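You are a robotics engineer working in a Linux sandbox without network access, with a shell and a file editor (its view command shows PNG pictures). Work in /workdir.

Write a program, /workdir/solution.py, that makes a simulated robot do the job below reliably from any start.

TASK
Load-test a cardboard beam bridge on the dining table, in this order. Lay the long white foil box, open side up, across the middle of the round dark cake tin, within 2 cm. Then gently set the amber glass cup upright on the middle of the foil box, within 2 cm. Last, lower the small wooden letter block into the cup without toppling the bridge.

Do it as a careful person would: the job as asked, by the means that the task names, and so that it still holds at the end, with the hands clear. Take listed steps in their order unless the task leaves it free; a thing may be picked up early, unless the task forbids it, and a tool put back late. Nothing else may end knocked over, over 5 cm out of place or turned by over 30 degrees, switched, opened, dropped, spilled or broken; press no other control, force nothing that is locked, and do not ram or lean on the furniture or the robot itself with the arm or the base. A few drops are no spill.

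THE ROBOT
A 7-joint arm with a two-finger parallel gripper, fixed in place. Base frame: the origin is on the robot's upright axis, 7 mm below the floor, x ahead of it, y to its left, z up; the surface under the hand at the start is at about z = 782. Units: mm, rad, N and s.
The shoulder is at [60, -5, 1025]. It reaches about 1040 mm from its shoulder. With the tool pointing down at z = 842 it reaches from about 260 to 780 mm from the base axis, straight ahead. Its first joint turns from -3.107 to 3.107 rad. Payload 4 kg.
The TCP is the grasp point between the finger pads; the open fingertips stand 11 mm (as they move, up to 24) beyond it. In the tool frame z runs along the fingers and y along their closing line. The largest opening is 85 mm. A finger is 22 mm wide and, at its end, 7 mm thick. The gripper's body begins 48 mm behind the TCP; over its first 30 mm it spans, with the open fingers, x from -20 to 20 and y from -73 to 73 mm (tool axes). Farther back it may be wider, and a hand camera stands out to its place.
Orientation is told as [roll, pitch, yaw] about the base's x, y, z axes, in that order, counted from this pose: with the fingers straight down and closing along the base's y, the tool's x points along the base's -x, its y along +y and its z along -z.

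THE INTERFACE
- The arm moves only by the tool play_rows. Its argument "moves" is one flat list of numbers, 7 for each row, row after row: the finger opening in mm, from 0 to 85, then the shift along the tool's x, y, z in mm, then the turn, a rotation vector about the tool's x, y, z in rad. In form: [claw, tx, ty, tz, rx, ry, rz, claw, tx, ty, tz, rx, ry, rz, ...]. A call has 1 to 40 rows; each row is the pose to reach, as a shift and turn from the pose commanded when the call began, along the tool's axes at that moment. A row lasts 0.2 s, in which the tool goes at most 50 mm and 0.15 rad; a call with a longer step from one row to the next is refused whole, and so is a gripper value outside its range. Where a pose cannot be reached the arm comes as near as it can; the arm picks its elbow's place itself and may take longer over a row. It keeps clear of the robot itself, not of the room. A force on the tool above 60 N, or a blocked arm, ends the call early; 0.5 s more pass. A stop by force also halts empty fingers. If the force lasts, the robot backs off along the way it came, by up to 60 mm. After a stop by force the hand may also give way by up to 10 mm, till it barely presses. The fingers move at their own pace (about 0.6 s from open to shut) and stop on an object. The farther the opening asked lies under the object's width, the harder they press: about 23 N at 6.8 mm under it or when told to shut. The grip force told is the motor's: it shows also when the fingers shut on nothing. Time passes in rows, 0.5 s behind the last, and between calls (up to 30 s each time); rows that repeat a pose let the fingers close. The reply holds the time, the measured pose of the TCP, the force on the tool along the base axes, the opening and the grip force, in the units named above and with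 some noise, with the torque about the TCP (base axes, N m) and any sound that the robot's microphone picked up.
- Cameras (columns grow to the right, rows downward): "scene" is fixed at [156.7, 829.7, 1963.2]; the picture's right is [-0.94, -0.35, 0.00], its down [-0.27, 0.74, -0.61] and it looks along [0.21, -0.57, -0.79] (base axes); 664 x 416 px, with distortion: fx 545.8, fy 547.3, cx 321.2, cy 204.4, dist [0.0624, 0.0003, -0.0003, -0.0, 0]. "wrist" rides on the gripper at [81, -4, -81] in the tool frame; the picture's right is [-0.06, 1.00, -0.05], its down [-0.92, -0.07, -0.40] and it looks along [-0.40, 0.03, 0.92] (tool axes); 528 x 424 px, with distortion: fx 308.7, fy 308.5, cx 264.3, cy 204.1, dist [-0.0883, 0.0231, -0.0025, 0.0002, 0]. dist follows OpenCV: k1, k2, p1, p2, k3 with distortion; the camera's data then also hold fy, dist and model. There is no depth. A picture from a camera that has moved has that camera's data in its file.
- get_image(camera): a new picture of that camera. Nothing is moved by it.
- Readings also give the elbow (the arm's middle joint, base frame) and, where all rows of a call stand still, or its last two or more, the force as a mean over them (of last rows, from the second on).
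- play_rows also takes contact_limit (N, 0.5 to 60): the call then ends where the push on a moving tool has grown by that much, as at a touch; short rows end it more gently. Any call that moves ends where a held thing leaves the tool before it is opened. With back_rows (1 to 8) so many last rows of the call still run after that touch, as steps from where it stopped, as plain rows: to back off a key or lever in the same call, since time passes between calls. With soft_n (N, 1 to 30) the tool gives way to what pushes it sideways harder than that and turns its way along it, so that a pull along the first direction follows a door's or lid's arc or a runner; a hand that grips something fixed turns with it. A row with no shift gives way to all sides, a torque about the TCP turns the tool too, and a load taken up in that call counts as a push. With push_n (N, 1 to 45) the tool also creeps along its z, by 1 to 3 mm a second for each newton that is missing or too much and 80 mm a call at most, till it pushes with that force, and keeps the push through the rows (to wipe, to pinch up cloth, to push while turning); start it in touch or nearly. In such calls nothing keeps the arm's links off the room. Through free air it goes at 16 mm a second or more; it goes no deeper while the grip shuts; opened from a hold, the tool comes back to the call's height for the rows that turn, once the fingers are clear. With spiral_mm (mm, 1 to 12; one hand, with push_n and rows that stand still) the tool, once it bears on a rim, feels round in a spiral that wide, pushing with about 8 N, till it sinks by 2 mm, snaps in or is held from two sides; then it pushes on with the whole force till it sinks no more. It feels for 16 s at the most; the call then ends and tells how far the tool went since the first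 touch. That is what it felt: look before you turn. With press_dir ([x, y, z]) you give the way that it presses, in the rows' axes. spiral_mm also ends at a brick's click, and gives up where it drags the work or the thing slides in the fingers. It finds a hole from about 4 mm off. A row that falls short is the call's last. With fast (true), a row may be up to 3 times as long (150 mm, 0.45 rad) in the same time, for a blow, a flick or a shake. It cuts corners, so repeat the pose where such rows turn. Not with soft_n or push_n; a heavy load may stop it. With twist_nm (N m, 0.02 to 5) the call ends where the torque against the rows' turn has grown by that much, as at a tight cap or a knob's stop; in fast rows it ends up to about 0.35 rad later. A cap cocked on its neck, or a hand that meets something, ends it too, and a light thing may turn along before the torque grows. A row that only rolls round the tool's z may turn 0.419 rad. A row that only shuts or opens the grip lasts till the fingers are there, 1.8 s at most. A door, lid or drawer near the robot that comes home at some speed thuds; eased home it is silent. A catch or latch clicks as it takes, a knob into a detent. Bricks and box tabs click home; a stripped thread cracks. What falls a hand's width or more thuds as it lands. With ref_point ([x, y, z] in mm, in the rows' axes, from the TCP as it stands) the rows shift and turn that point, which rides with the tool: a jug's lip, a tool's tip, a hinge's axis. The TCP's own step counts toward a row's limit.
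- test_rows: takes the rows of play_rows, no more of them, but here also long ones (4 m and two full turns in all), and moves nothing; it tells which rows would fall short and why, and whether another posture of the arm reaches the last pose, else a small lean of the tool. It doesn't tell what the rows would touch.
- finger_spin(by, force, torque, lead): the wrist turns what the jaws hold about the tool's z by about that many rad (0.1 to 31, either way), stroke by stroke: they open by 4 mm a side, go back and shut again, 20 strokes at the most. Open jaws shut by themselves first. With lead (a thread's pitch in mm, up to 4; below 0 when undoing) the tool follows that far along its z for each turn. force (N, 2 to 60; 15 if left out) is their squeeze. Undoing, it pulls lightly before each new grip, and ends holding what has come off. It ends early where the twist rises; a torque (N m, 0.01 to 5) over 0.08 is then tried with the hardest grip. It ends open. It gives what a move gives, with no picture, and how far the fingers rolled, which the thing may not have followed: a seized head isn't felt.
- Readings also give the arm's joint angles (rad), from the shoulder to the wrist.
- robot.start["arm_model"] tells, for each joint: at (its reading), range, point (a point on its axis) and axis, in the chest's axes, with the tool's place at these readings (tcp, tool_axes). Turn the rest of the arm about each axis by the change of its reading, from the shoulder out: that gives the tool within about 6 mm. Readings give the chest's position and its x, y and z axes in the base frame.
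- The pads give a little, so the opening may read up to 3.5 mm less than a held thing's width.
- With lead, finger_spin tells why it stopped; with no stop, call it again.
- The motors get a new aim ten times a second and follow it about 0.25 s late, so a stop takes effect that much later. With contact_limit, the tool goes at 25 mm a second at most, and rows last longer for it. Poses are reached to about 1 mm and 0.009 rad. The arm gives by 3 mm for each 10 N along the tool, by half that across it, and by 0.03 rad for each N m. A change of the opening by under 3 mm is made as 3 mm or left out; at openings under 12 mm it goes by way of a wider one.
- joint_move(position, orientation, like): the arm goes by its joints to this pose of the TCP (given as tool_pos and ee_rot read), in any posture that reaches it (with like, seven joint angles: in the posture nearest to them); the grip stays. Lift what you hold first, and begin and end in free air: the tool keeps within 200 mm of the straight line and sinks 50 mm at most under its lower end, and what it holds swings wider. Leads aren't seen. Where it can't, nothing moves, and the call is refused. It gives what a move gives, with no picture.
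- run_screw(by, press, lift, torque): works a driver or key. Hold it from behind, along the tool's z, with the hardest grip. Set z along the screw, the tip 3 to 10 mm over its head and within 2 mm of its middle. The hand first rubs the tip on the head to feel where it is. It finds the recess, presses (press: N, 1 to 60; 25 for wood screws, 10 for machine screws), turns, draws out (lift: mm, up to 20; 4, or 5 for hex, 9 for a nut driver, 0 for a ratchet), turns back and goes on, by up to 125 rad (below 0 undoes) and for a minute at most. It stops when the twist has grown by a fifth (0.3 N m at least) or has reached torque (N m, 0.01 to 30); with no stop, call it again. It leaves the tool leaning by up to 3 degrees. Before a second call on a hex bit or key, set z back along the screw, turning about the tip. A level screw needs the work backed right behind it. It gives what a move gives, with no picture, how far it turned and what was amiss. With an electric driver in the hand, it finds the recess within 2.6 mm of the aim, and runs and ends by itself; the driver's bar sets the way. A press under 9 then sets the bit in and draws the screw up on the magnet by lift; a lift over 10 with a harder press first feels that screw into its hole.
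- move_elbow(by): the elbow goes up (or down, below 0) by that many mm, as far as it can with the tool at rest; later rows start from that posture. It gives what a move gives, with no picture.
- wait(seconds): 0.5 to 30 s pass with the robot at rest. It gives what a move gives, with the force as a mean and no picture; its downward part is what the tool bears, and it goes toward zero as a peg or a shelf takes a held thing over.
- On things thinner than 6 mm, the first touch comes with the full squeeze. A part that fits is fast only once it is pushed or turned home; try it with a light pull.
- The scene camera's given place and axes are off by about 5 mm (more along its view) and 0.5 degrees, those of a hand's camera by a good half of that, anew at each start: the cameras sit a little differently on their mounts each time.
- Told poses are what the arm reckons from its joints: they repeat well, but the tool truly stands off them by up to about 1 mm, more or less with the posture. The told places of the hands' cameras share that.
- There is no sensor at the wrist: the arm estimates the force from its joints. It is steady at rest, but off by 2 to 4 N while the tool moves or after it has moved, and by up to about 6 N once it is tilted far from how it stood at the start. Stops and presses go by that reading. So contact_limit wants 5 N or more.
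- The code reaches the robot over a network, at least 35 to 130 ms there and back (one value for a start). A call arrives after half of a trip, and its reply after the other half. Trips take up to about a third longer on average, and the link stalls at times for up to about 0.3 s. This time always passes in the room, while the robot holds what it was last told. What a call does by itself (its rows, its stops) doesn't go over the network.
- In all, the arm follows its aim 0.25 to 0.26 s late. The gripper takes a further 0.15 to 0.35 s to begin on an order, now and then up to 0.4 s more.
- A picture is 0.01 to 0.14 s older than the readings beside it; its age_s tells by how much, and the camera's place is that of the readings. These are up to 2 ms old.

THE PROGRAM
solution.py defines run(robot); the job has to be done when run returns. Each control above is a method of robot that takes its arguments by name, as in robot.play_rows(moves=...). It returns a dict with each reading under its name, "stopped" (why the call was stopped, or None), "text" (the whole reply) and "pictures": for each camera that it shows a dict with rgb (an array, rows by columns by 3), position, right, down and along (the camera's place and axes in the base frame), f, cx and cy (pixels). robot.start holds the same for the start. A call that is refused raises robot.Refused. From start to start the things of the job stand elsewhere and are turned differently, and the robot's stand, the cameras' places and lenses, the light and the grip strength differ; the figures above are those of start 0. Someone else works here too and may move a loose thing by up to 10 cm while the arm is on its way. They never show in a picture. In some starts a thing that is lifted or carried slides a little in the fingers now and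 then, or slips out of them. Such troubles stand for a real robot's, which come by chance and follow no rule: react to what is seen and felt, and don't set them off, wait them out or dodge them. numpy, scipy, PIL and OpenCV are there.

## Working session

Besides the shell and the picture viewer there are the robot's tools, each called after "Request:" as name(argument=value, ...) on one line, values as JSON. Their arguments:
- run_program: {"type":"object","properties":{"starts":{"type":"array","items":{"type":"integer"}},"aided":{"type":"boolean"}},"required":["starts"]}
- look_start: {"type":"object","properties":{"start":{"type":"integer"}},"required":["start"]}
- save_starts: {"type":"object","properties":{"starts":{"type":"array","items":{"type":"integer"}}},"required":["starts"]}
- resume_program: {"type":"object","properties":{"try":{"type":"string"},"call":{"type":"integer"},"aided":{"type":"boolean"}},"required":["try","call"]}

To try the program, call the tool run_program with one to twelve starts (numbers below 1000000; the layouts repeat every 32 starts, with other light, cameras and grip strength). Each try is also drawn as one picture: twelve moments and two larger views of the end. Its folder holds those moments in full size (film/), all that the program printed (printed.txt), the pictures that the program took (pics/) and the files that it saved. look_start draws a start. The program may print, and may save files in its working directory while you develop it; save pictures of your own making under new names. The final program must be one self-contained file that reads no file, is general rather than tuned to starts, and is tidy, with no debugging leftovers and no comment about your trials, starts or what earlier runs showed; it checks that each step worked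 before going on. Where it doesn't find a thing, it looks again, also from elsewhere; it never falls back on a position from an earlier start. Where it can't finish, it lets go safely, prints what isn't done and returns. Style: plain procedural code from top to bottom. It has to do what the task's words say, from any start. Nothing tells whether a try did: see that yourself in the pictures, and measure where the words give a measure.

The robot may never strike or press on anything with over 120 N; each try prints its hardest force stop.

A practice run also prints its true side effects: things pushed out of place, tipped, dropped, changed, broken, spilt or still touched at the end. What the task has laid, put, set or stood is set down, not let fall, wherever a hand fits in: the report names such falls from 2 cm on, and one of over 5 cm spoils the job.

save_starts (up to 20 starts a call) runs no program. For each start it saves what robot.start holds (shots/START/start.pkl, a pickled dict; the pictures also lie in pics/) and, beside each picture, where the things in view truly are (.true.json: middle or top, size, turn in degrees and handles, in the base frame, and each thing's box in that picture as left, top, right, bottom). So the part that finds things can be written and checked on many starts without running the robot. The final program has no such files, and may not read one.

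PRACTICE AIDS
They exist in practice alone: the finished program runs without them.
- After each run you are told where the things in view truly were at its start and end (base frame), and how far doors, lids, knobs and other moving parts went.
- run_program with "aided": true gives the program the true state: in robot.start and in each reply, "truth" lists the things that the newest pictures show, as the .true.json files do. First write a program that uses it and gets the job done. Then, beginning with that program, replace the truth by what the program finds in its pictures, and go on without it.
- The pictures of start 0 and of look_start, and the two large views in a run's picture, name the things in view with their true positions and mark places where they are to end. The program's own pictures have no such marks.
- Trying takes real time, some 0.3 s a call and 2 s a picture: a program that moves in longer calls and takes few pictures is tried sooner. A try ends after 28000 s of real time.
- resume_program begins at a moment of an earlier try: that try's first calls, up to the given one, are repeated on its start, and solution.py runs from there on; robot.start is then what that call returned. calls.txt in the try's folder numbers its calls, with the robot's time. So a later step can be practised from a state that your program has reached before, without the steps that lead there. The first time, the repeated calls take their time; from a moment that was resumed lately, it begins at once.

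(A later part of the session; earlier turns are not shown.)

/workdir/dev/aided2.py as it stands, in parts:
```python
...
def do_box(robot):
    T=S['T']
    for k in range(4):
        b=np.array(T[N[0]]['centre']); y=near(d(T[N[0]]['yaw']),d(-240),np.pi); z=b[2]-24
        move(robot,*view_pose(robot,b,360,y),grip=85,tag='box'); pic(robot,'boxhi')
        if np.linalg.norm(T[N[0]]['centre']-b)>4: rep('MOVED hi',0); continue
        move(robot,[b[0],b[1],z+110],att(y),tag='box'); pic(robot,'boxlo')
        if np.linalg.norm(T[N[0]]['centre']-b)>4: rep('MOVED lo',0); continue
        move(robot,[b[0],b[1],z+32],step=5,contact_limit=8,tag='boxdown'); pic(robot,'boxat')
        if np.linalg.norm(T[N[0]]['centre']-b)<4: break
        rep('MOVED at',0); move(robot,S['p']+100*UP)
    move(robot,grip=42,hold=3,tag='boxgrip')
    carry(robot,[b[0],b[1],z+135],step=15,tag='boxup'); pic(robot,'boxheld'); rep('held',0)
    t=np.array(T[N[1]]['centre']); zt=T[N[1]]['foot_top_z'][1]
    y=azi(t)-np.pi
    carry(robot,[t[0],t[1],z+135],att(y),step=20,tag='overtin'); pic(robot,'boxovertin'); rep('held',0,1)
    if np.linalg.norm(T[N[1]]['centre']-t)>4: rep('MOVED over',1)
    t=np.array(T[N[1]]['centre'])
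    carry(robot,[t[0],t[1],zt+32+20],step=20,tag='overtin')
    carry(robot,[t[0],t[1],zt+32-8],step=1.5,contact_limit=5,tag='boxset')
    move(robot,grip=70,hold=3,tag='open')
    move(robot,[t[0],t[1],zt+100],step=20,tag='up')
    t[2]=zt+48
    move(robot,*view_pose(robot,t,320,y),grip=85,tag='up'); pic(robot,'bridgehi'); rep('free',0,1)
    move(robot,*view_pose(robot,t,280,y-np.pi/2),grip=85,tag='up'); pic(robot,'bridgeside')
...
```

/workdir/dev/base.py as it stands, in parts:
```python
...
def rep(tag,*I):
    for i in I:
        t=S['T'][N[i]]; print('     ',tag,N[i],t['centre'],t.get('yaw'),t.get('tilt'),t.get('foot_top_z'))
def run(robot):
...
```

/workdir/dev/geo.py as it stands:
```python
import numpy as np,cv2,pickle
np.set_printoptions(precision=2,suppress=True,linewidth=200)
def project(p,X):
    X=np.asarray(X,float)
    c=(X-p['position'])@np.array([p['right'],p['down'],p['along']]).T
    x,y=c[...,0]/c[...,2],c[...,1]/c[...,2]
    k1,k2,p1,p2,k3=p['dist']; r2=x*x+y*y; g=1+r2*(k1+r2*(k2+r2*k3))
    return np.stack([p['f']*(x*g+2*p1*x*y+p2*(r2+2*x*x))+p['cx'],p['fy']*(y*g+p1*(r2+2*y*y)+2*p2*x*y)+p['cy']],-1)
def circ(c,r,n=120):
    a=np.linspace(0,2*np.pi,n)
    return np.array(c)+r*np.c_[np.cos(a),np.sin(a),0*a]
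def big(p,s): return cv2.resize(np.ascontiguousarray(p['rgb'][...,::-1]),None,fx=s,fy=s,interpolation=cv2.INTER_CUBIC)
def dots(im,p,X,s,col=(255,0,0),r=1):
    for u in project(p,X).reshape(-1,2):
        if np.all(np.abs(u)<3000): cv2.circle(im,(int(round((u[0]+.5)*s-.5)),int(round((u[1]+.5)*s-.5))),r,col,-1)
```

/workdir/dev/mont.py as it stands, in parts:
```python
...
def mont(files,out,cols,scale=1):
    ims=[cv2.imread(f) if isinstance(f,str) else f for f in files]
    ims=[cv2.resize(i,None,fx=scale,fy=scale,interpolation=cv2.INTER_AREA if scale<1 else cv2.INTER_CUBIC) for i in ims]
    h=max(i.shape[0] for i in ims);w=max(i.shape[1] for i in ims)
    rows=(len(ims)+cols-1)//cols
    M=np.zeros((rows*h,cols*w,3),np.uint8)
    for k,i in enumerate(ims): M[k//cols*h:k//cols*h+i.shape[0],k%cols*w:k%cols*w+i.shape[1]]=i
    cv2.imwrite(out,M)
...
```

```bash
cd /workdir; cat > dev/data.py <<'E'
import pickle,glob,numpy as np,json
N=('kitchen foil box','cake tin','ribbed glass cup','letter block')
def load(pat='runs/006_*'):
    out=[]
    for d in sorted(glob.glob(pat)):
        T={}
        for i,(t,r) in enumerate(pickle.load(open(d+'/log.pkl','rb'))):
            T=dict(T)
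            for x in r.get('truth') or []: T[x['name']]=x
            for c,p in r['pictures'].items():
                out.append(dict(run=d[5:],i=i,tag=t,cam=c,r=r,p=p,T=T))
    return out
def cup_true(T):
    t=T[N[2]];h=np.radians(t['yaw'])
    return np.array([t['centre'][0]-20*np.cos(h),t['centre'][1]-20*np.sin(h),t['centre'][2]-41.2]),h
E
python3 - <<'E'
import sys; sys.path.insert(0,'dev')
from geo import *; from mont import mont; from data import *
D=load()
ims=[]
for e in D:
    if e['tag']=='boxhi' or e['tag']=='bridgehi' and e['run'][-2:] in ('t2','t7','26','t4'):
        t=e['T'][N[0]];y=np.radians(t['yaw']);p=e['p']
        u,v=np.meshgrid(np.arange(-170,170,1/3),np.arange(35,-35,-1/3))
        X=np.array([*t['centre'][:2],t['foot_top_z'][1]])+u[...,None]*[np.cos(y),np.sin(y),0]+v[...,None]*[-np.sin(y),np.cos(y),0]
        m=project(p,X).astype(np.float32)
        im=cv2.remap(p['rgb'][...,::-1].copy(),m[...,0],m[...,1],cv2.INTER_CUBIC)
        for a in (-156,-100,-50,0,50,100,156):
            for b in (-24,0,24): cv2.circle(im,(int((a+170)*3),int((35-b)*3)),2,(0,0,255),-1)
        cv2.putText(im,e['run'],(400,20),0,.6,(255,0,0),2)
        ims.append(im)
mont(ims,'/tmp/a.png',2)
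E
```

```text
(no output)
```

View /tmp/a.png

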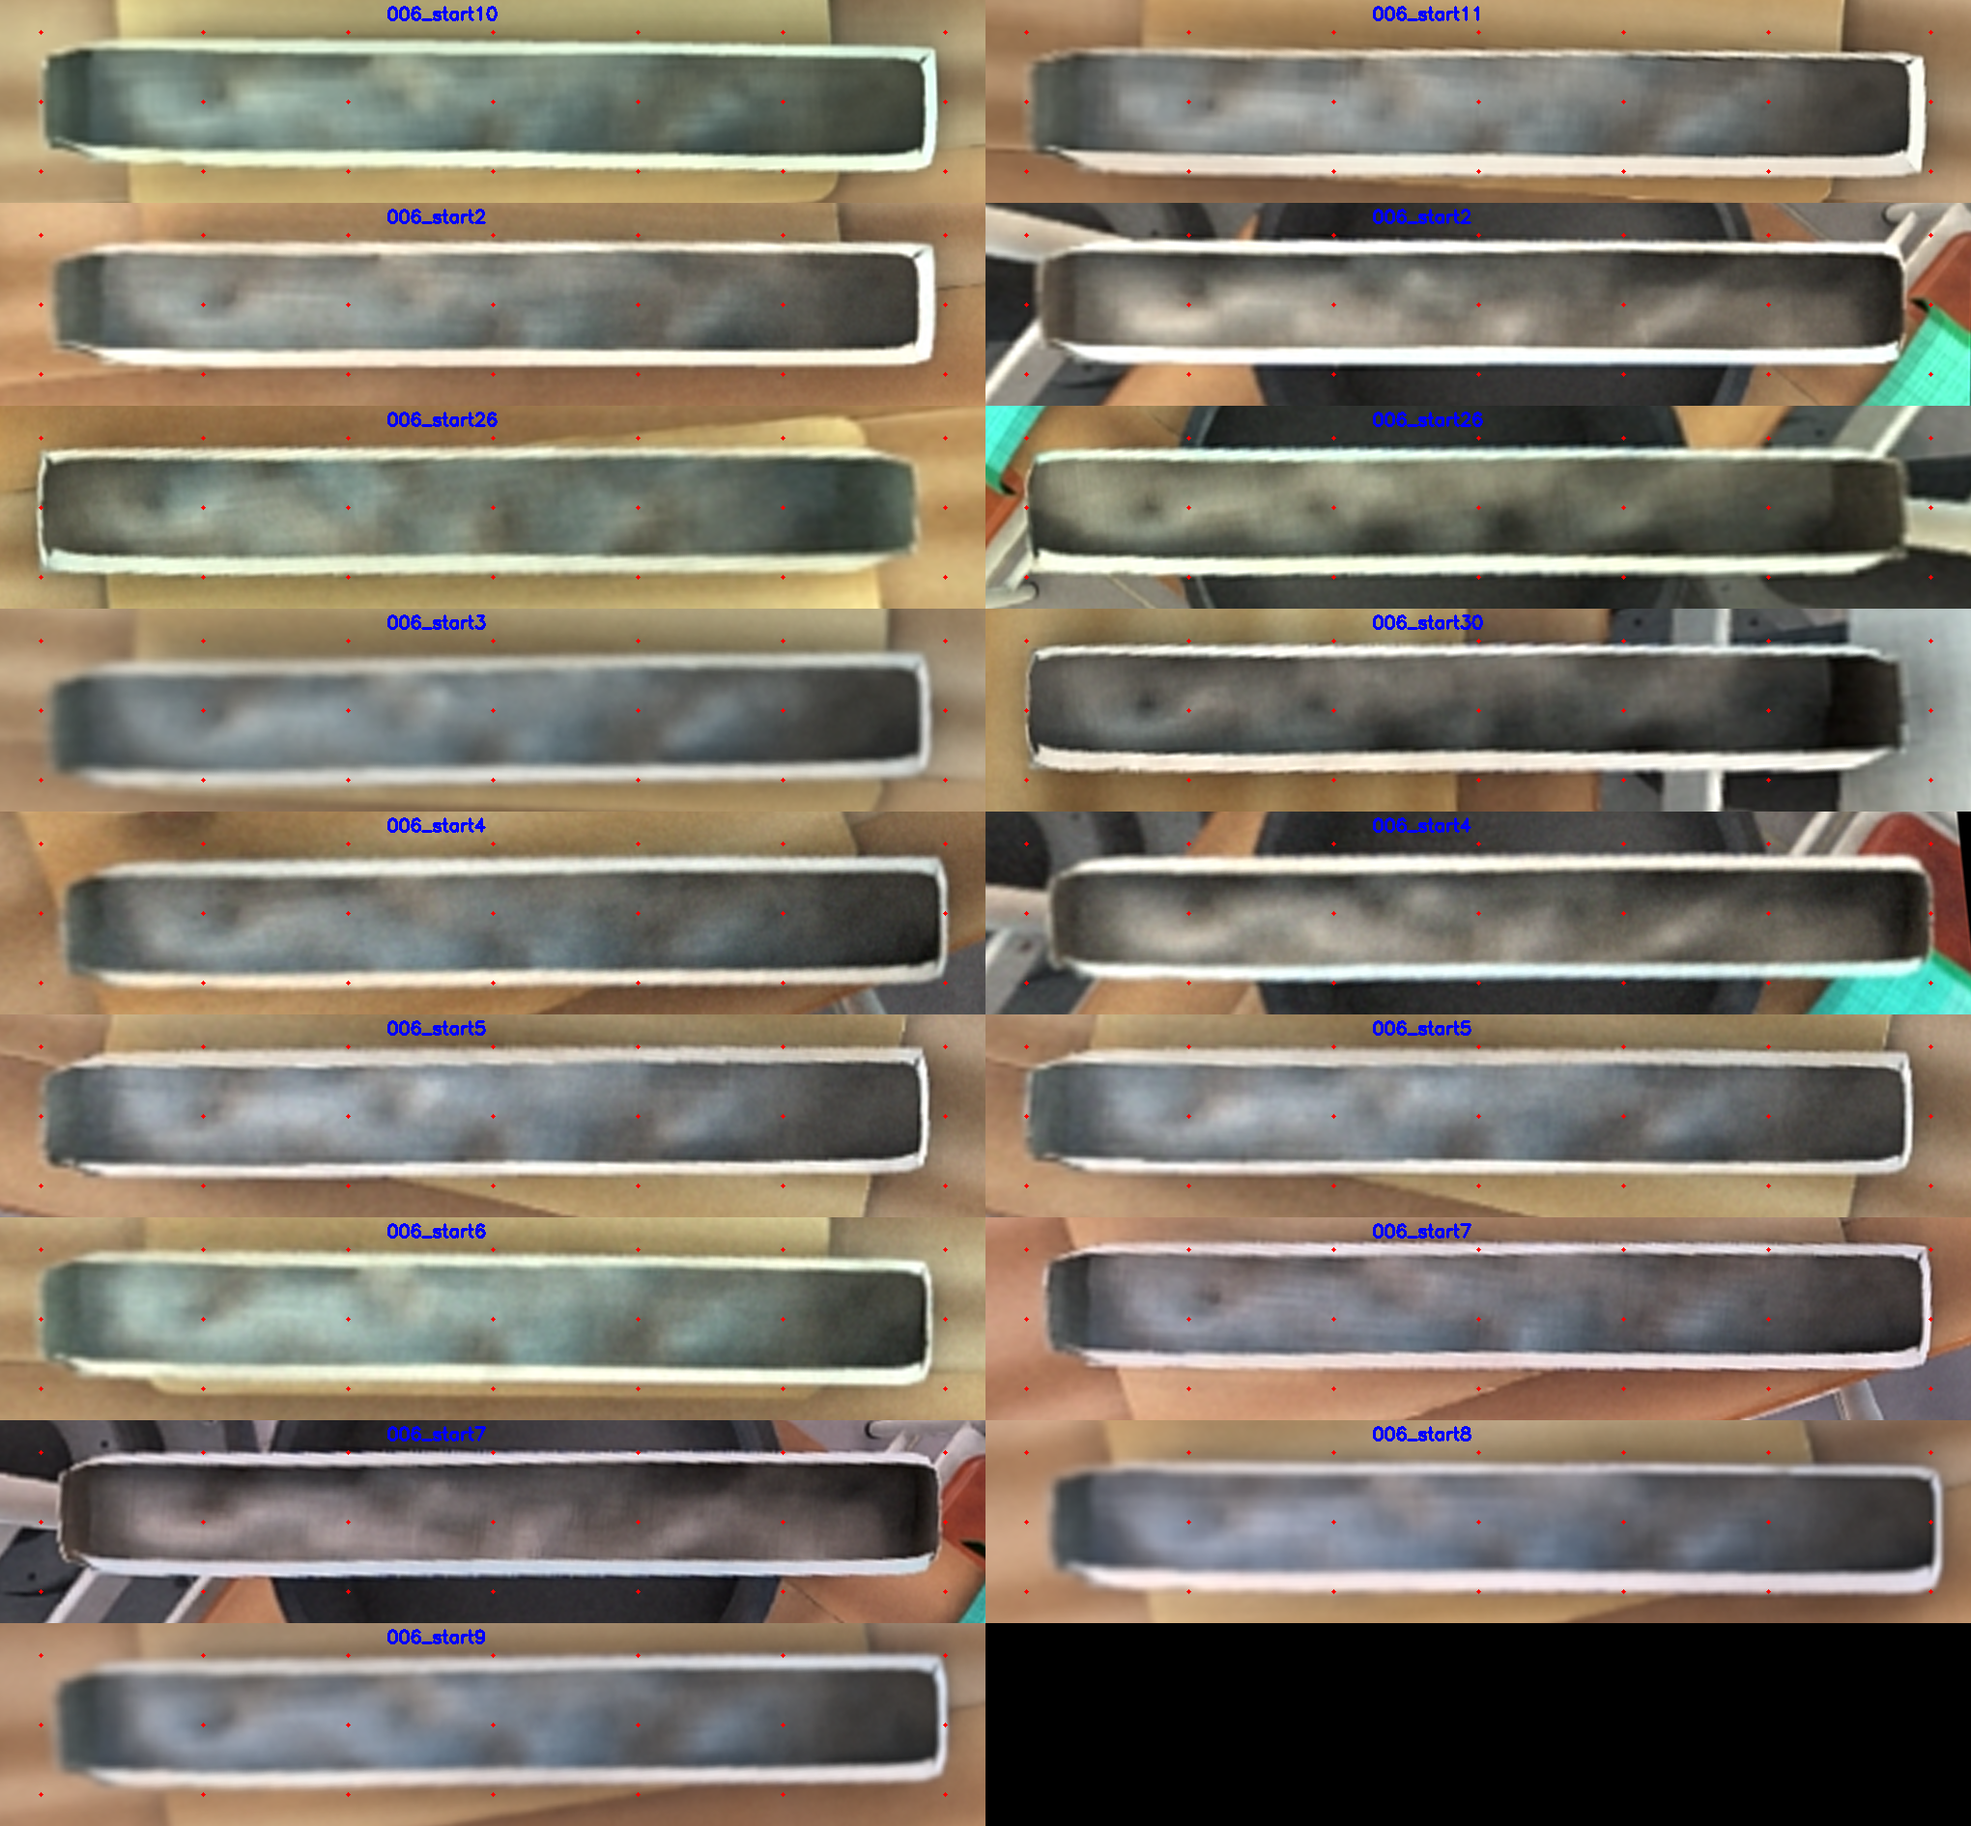

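```bash
cd /workdir; python3 - <<'E'
import sys; sys.path.insert(0,'dev')
from geo import *; from mont import mont; from data import *
from scipy.spatial.transform import Rotation as Rot
D=load('runs/005_start0')+load('runs/003*')
ims=[]
for e in D:
    if (e['run'][:3],e['tag']) in (('005','cuphi'),('003','g35')):
        r=e['r'];p=e['p'];R=Rot.from_euler('xyz',r['ee_rot']).as_matrix()@np.diag([-1,1,-1.]);g=r['finger_gap']/2
        tip=11 if g>40 else 22.5
        s=3;im=big(p,s)
        for sg in (-1,1):
            X=np.array([[x,sg*y,z] for x in (-11,11) for y in (g,g+7) for z in (tip,tip-10,tip-20,tip-37.5)])
            dots(im,p,X@R.T+r['tool_pos'],s,(0,0,255),3)
        ims.append(im[250*s:])
# handle plane + block face
out=[]
for e in D:
    if e['run'][:3]=='003' and e['i'] in (6,7):
        c,h=cup_true(e['T']);u,v=np.meshgrid(np.arange(-10,110,1/3.),np.arange(100,-20,-1/3.))
        X=c+u[...,None]*[np.cos(h),np.sin(h),0]+v[...,None]*[0,0,1]
        m=project(e['p'],X).astype(np.float32); im=cv2.remap(e['p']['rgb'][...,::-1].copy(),m[...,0],m[...,1],cv2.INTER_CUBIC)
        for a in range(0,101,10):
            for b in range(0,91,10): cv2.circle(im,((a+10)*3,(100-b)*3),2 if a%50==0 and b%50==0 else 1,(255,0,0),-1)
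        out.append(im)
    if e['run'][:3]=='005' and e['tag'] in('blklo','blkhi'):
        t=e['T'][N[3]];y=np.radians(t['yaw']);u,v=np.meshgrid(np.arange(-30,30,1/6.),np.arange(30,-30,-1/6.))
        X=np.array([*t['centre'][:2],t['foot_top_z'][1]])+u[...,None]*[np.cos(y),np.sin(y),0]+v[...,None]*[-np.sin(y),np.cos(y),0]
        m=project(e['p'],X).astype(np.float32); im=cv2.remap(e['p']['rgb'][...,::-1].copy(),m[...,0],m[...,1],cv2.INTER_CUBIC)
        for a in range(-20,21,5):
            for b in range(-20,21,5): cv2.circle(im,((a+30)*6,(30-b)*6),1,(255,0,0),-1)
        out.append(im)
o=np.hstack(out[:4]); o=np.pad(o,((0,0),(0,1584-o.shape[1]),(0,0)))
cv2.imwrite('/tmp/a.png',np.vstack(ims+[o]))
E
```

```text
Traceback (most recent call last):
  File "<stdin>", line 8, in <module>
KeyError: 'ee_rot'
```

View /tmp/a.png

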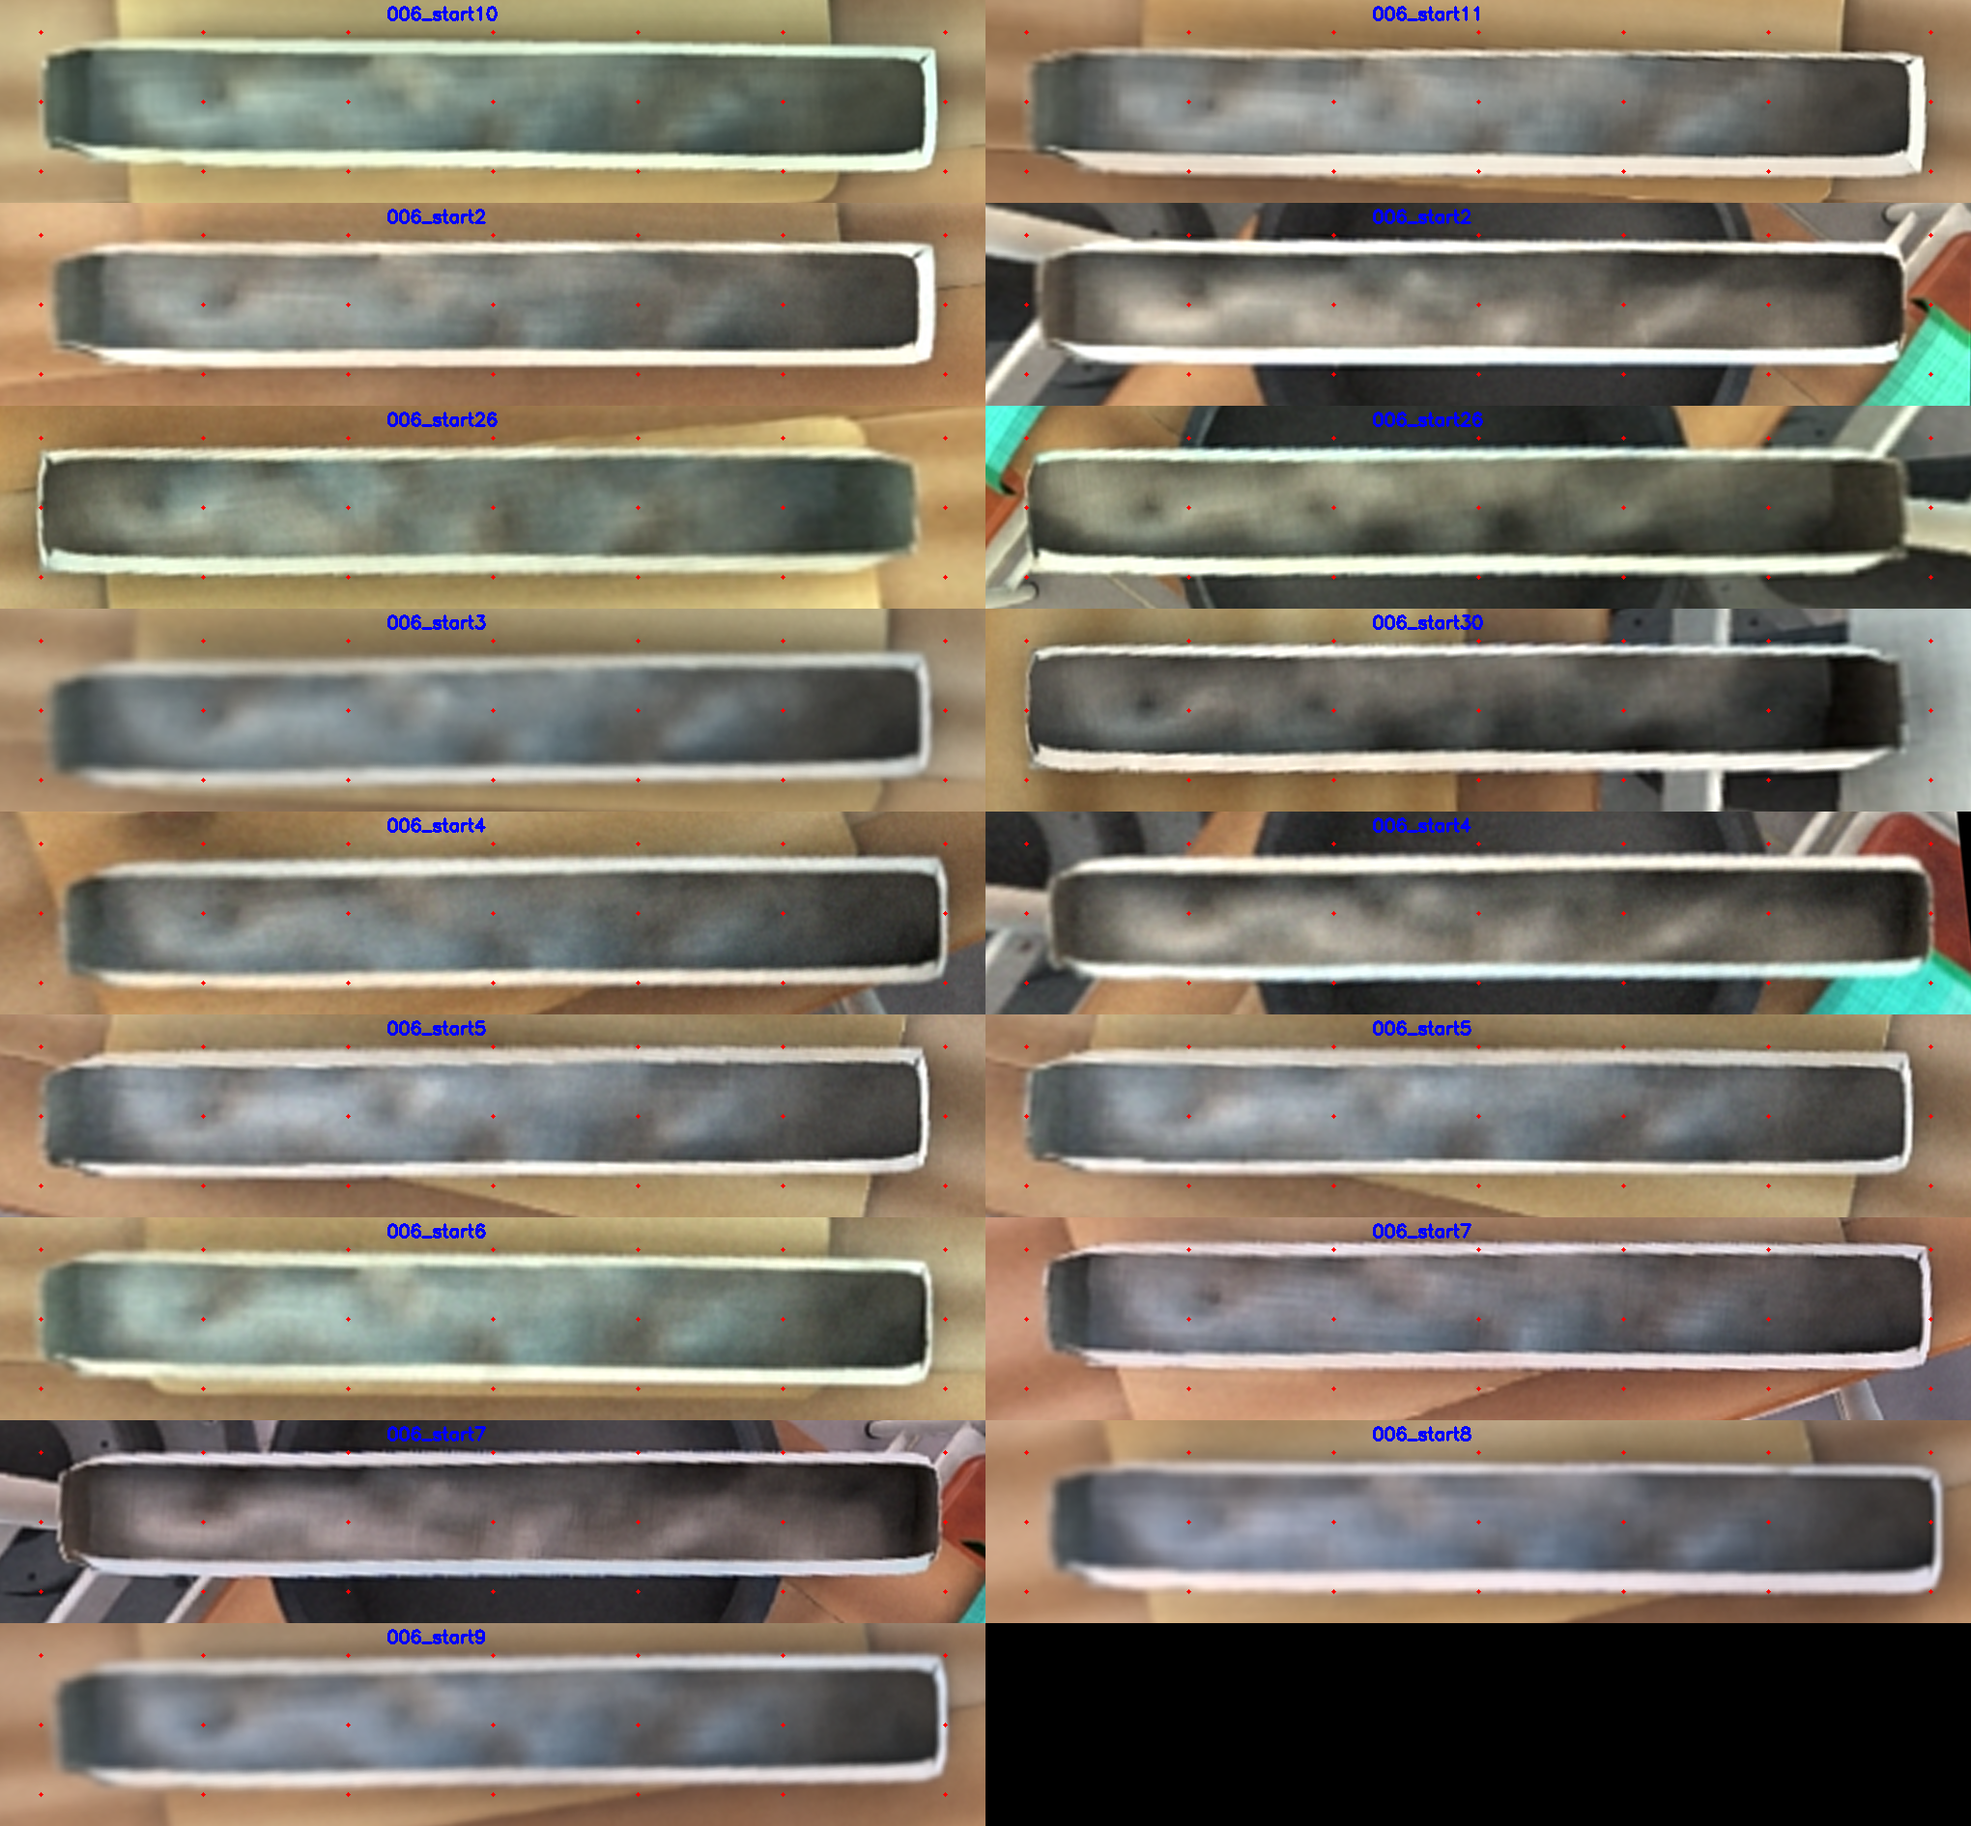

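```bash
cd /workdir; python3 - <<'E'
import pickle
L=pickle.load(open('runs/005_start0/log.pkl','rb'))
r=L[3][1]; print(r.keys()); print(r['text'][:600]); print({k:v for k,v in r['pictures']['wrist'].items() if k!='rgb'})
E
head -12 runs/006_start3/calls.txt; head -8 runs/006_start3/printed.txt | cut -c1-100
```

```text
dict_keys(['stopped', 'text', 'taken', 'truth', 'pictures'])
taken
{'position': array([ 458.9, -158.4, 1153.9]), 'right': array([-0.9416,  0.3317,  0.0581]), 'down': array([0.3267, 0.8583, 0.3957]), 'along': array([ 0.0814,  0.3915, -0.9166]), 'f': 308.7, 'cx': 264.3, 'cy': 204.1, 'fy': 308.5, 'dist': array([-0.0883,  0.0231, -0.0025,  0.0002,  0.    ]), 'model': 'radial', 'age_s': 0.024}
1 1.4 s play_rows
2 2.3 s play_rows
3 15.7 s joint_move
4 17.9 s play_rows
5 17.9 s get_image
6 20.9 s play_rows
7 20.9 s get_image
8 23.6 s play_rows
9 23.7 s get_image
10 25.3 s play_rows
11 25.4 s get_image
12 29.1 s play_rows
 reach 628 1.4 [453.3, 71.6, 1199.8] [0.004, -0.002, -0.003] F [1.8, -1.6, -1.2] M [0.33, 0.28, -0.0
 reach 604 2.3 [419.9, -0.1, 1200.1] [0.005, -0.003, 0.0] F [2.1, 1.4, -0.5] M [-0.05, 0.33, -0.07] 
jm 15.7 [420.1, 0.1, 1199.7] [-0.002, 0.002, 1.572] F [1.4, -1.1, 0.3] M [0.29, 0.11, -0.11] g 85.1 
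over reach 648 17.9 [499.9, -98.9, 1180.5] [-0.002, 0.002, 1.572] F [1.7, 0.4, 0.0] M [0.2, 0.18, -0
over reach 670 20.9 [499.9, 199.0, 1180.6] [0.0, 0.003, 1.572] F [2.1, 0.2, 1.0] M [-0.02, 0.31, -0.
box reach 588 23.6 [537.3, -4.8, 1059.8] [0.0, 0.004, 1.639] F [1.3, -0.4, 0.4] M [0.35, 0.25, -0.13
box reach 503 25.3 [532.2, 22.8, 888.3] [0.002, 0.004, 1.637] F [2.1, 0.5, -0.1] M [0.08, 0.26, -0.0
boxdown reach 482 29.1 [532.4, 22.7, 810.6] [0.002, 0.004, 1.637] F [1.5, 0.1, -0.9] M [0.0, 0.21, -
```

```bash
cd /workdir; cat > dev/data.py <<'E'
import pickle,glob,numpy as np,json
from scipy.spatial.transform import Rotation as Rot
N=('kitchen foil box','cake tin','ribbed glass cup','letter block')
DN=np.diag([-1.,1,-1])
GAP=dict(g35=35,g0=0,boxheld=46,boxovertin=46,cuplo=36,cupat=36,cupgrip=6,cupheld=6,cupover=6,cupset=6,cupopen=30,blkhi=60,blklo=60,blkat=60,blkheld=35,blkover=35,blkset=35,blkopen=43,lost=42)
def axes(p): return np.array([p['right'],p['down'],p['along']])
def load(pat='runs/006_*'):
    out=[]
    for d in sorted(glob.glob(pat)):
        T={}
        L=pickle.load(open(d+'/log.pkl','rb'))
        r0=L[0][1] if L[0][0]=='start' else pickle.load(open('shots/0/start.pkl','rb'))
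        R0=Rot.from_euler('xyz',r0['ee_rot']).as_matrix()@DN; w=r0['pictures']['wrist']
        A=axes(w)@R0; c0=R0.T@(w['position']-r0['tool_pos'])
        for i,(t,r) in enumerate(L):
            T=dict(T)
            for x in r.get('truth') or []: T[x['name']]=x
            for c,p in r['pictures'].items():
                if c=='wrist' and 'tool_pos' not in r:
                    R=Rot.from_matrix(axes(p).T@A).as_matrix()
                    r['tool_pos']=p['position']-R@c0; r['ee_rot']=Rot.from_matrix(R@DN).as_euler('xyz'); r['finger_gap']=GAP.get(t,85.1)
                out.append(dict(run=d[5:],i=i,tag=t,cam=c,r=r,p=p,T=T))
    return out
def cup_true(T):
    t=T[N[2]];h=np.radians(t['yaw'])
    return np.array([t['centre'][0]-20*np.cos(h),t['centre'][1]-20*np.sin(h),t['centre'][2]-41.2]),h
E
rm /tmp/a.png; python3 - <<'E'
import sys; sys.path.insert(0,'dev')
from geo import *; from mont import mont; from data import *
D=load('runs/005_start0')+load('runs/003*')
ims=[]
for e in D:
    if (e['run'][:3],e['tag']) in (('005','cuphi'),('003','g35')) and e['cam']=='wrist':
        r=e['r'];p=e['p'];R=Rot.from_euler('xyz',r['ee_rot']).as_matrix()@np.diag([-1,1,-1.]);g=r['finger_gap']/2
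        tip=11 if g>40 else 22.5
        s=3;im=big(p,s)
        for sg in (-1,1):
            X=np.array([[x,sg*y,z] for x in (-11,11) for y in (g,g+7) for z in (tip,tip-10,tip-20,tip-37.5)])
            dots(im,p,X@R.T+r['tool_pos'],s,(0,0,255),3)
        ims.append(im[255*s:])
out=[]
for e in D:
    if e['run'][:3]=='003' and e['i'] in (7,):
        c,h=cup_true(e['T']);u,v=np.meshgrid(np.arange(-10,110,1/3.),np.arange(100,-20,-1/3.))
        X=c+u[...,None]*[np.cos(h),np.sin(h),0]+v[...,None]*[0,0,1]
        m=project(e['p'],X).astype(np.float32); im=cv2.remap(e['p']['rgb'][...,::-1].copy(),m[...,0],m[...,1],cv2.INTER_CUBIC)
        for a in range(0,101,10):
            for b in range(0,91,10): cv2.circle(im,((a+10)*3,(100-b)*3),3 if a%50==0 and b%50==0 else 1,(255,0,0),-1)
        out.append(im)
    if e['run'][:3]=='005' and e['tag'] in('blklo','blkhi'):
        t=e['T'][N[3]];y=np.radians(t['yaw']);u,v=np.meshgrid(np.arange(-30,30,1/6.),np.arange(30,-30,-1/6.))
        X=np.array([*t['centre'][:2],t['foot_top_z'][1]])+u[...,None]*[np.cos(y),np.sin(y),0]+v[...,None]*[-np.sin(y),np.cos(y),0]
        m=project(e['p'],X).astype(np.float32); im=cv2.remap(e['p']['rgb'][...,::-1].copy(),m[...,0],m[...,1],cv2.INTER_CUBIC)
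        for a in range(-20,21,5):
            for b in range(-20,21,5): cv2.circle(im,((a+30)*6,(30-b)*6),1,(255,0,0),-1)
        out.append(im)
o=np.hstack(out[:4]); o=np.pad(o,((0,0),(0,1584-o.shape[1]),(0,0)))
cv2.imwrite('/tmp/a.png',np.vstack(ims+[o]))
E
```

```text
(no output)
```

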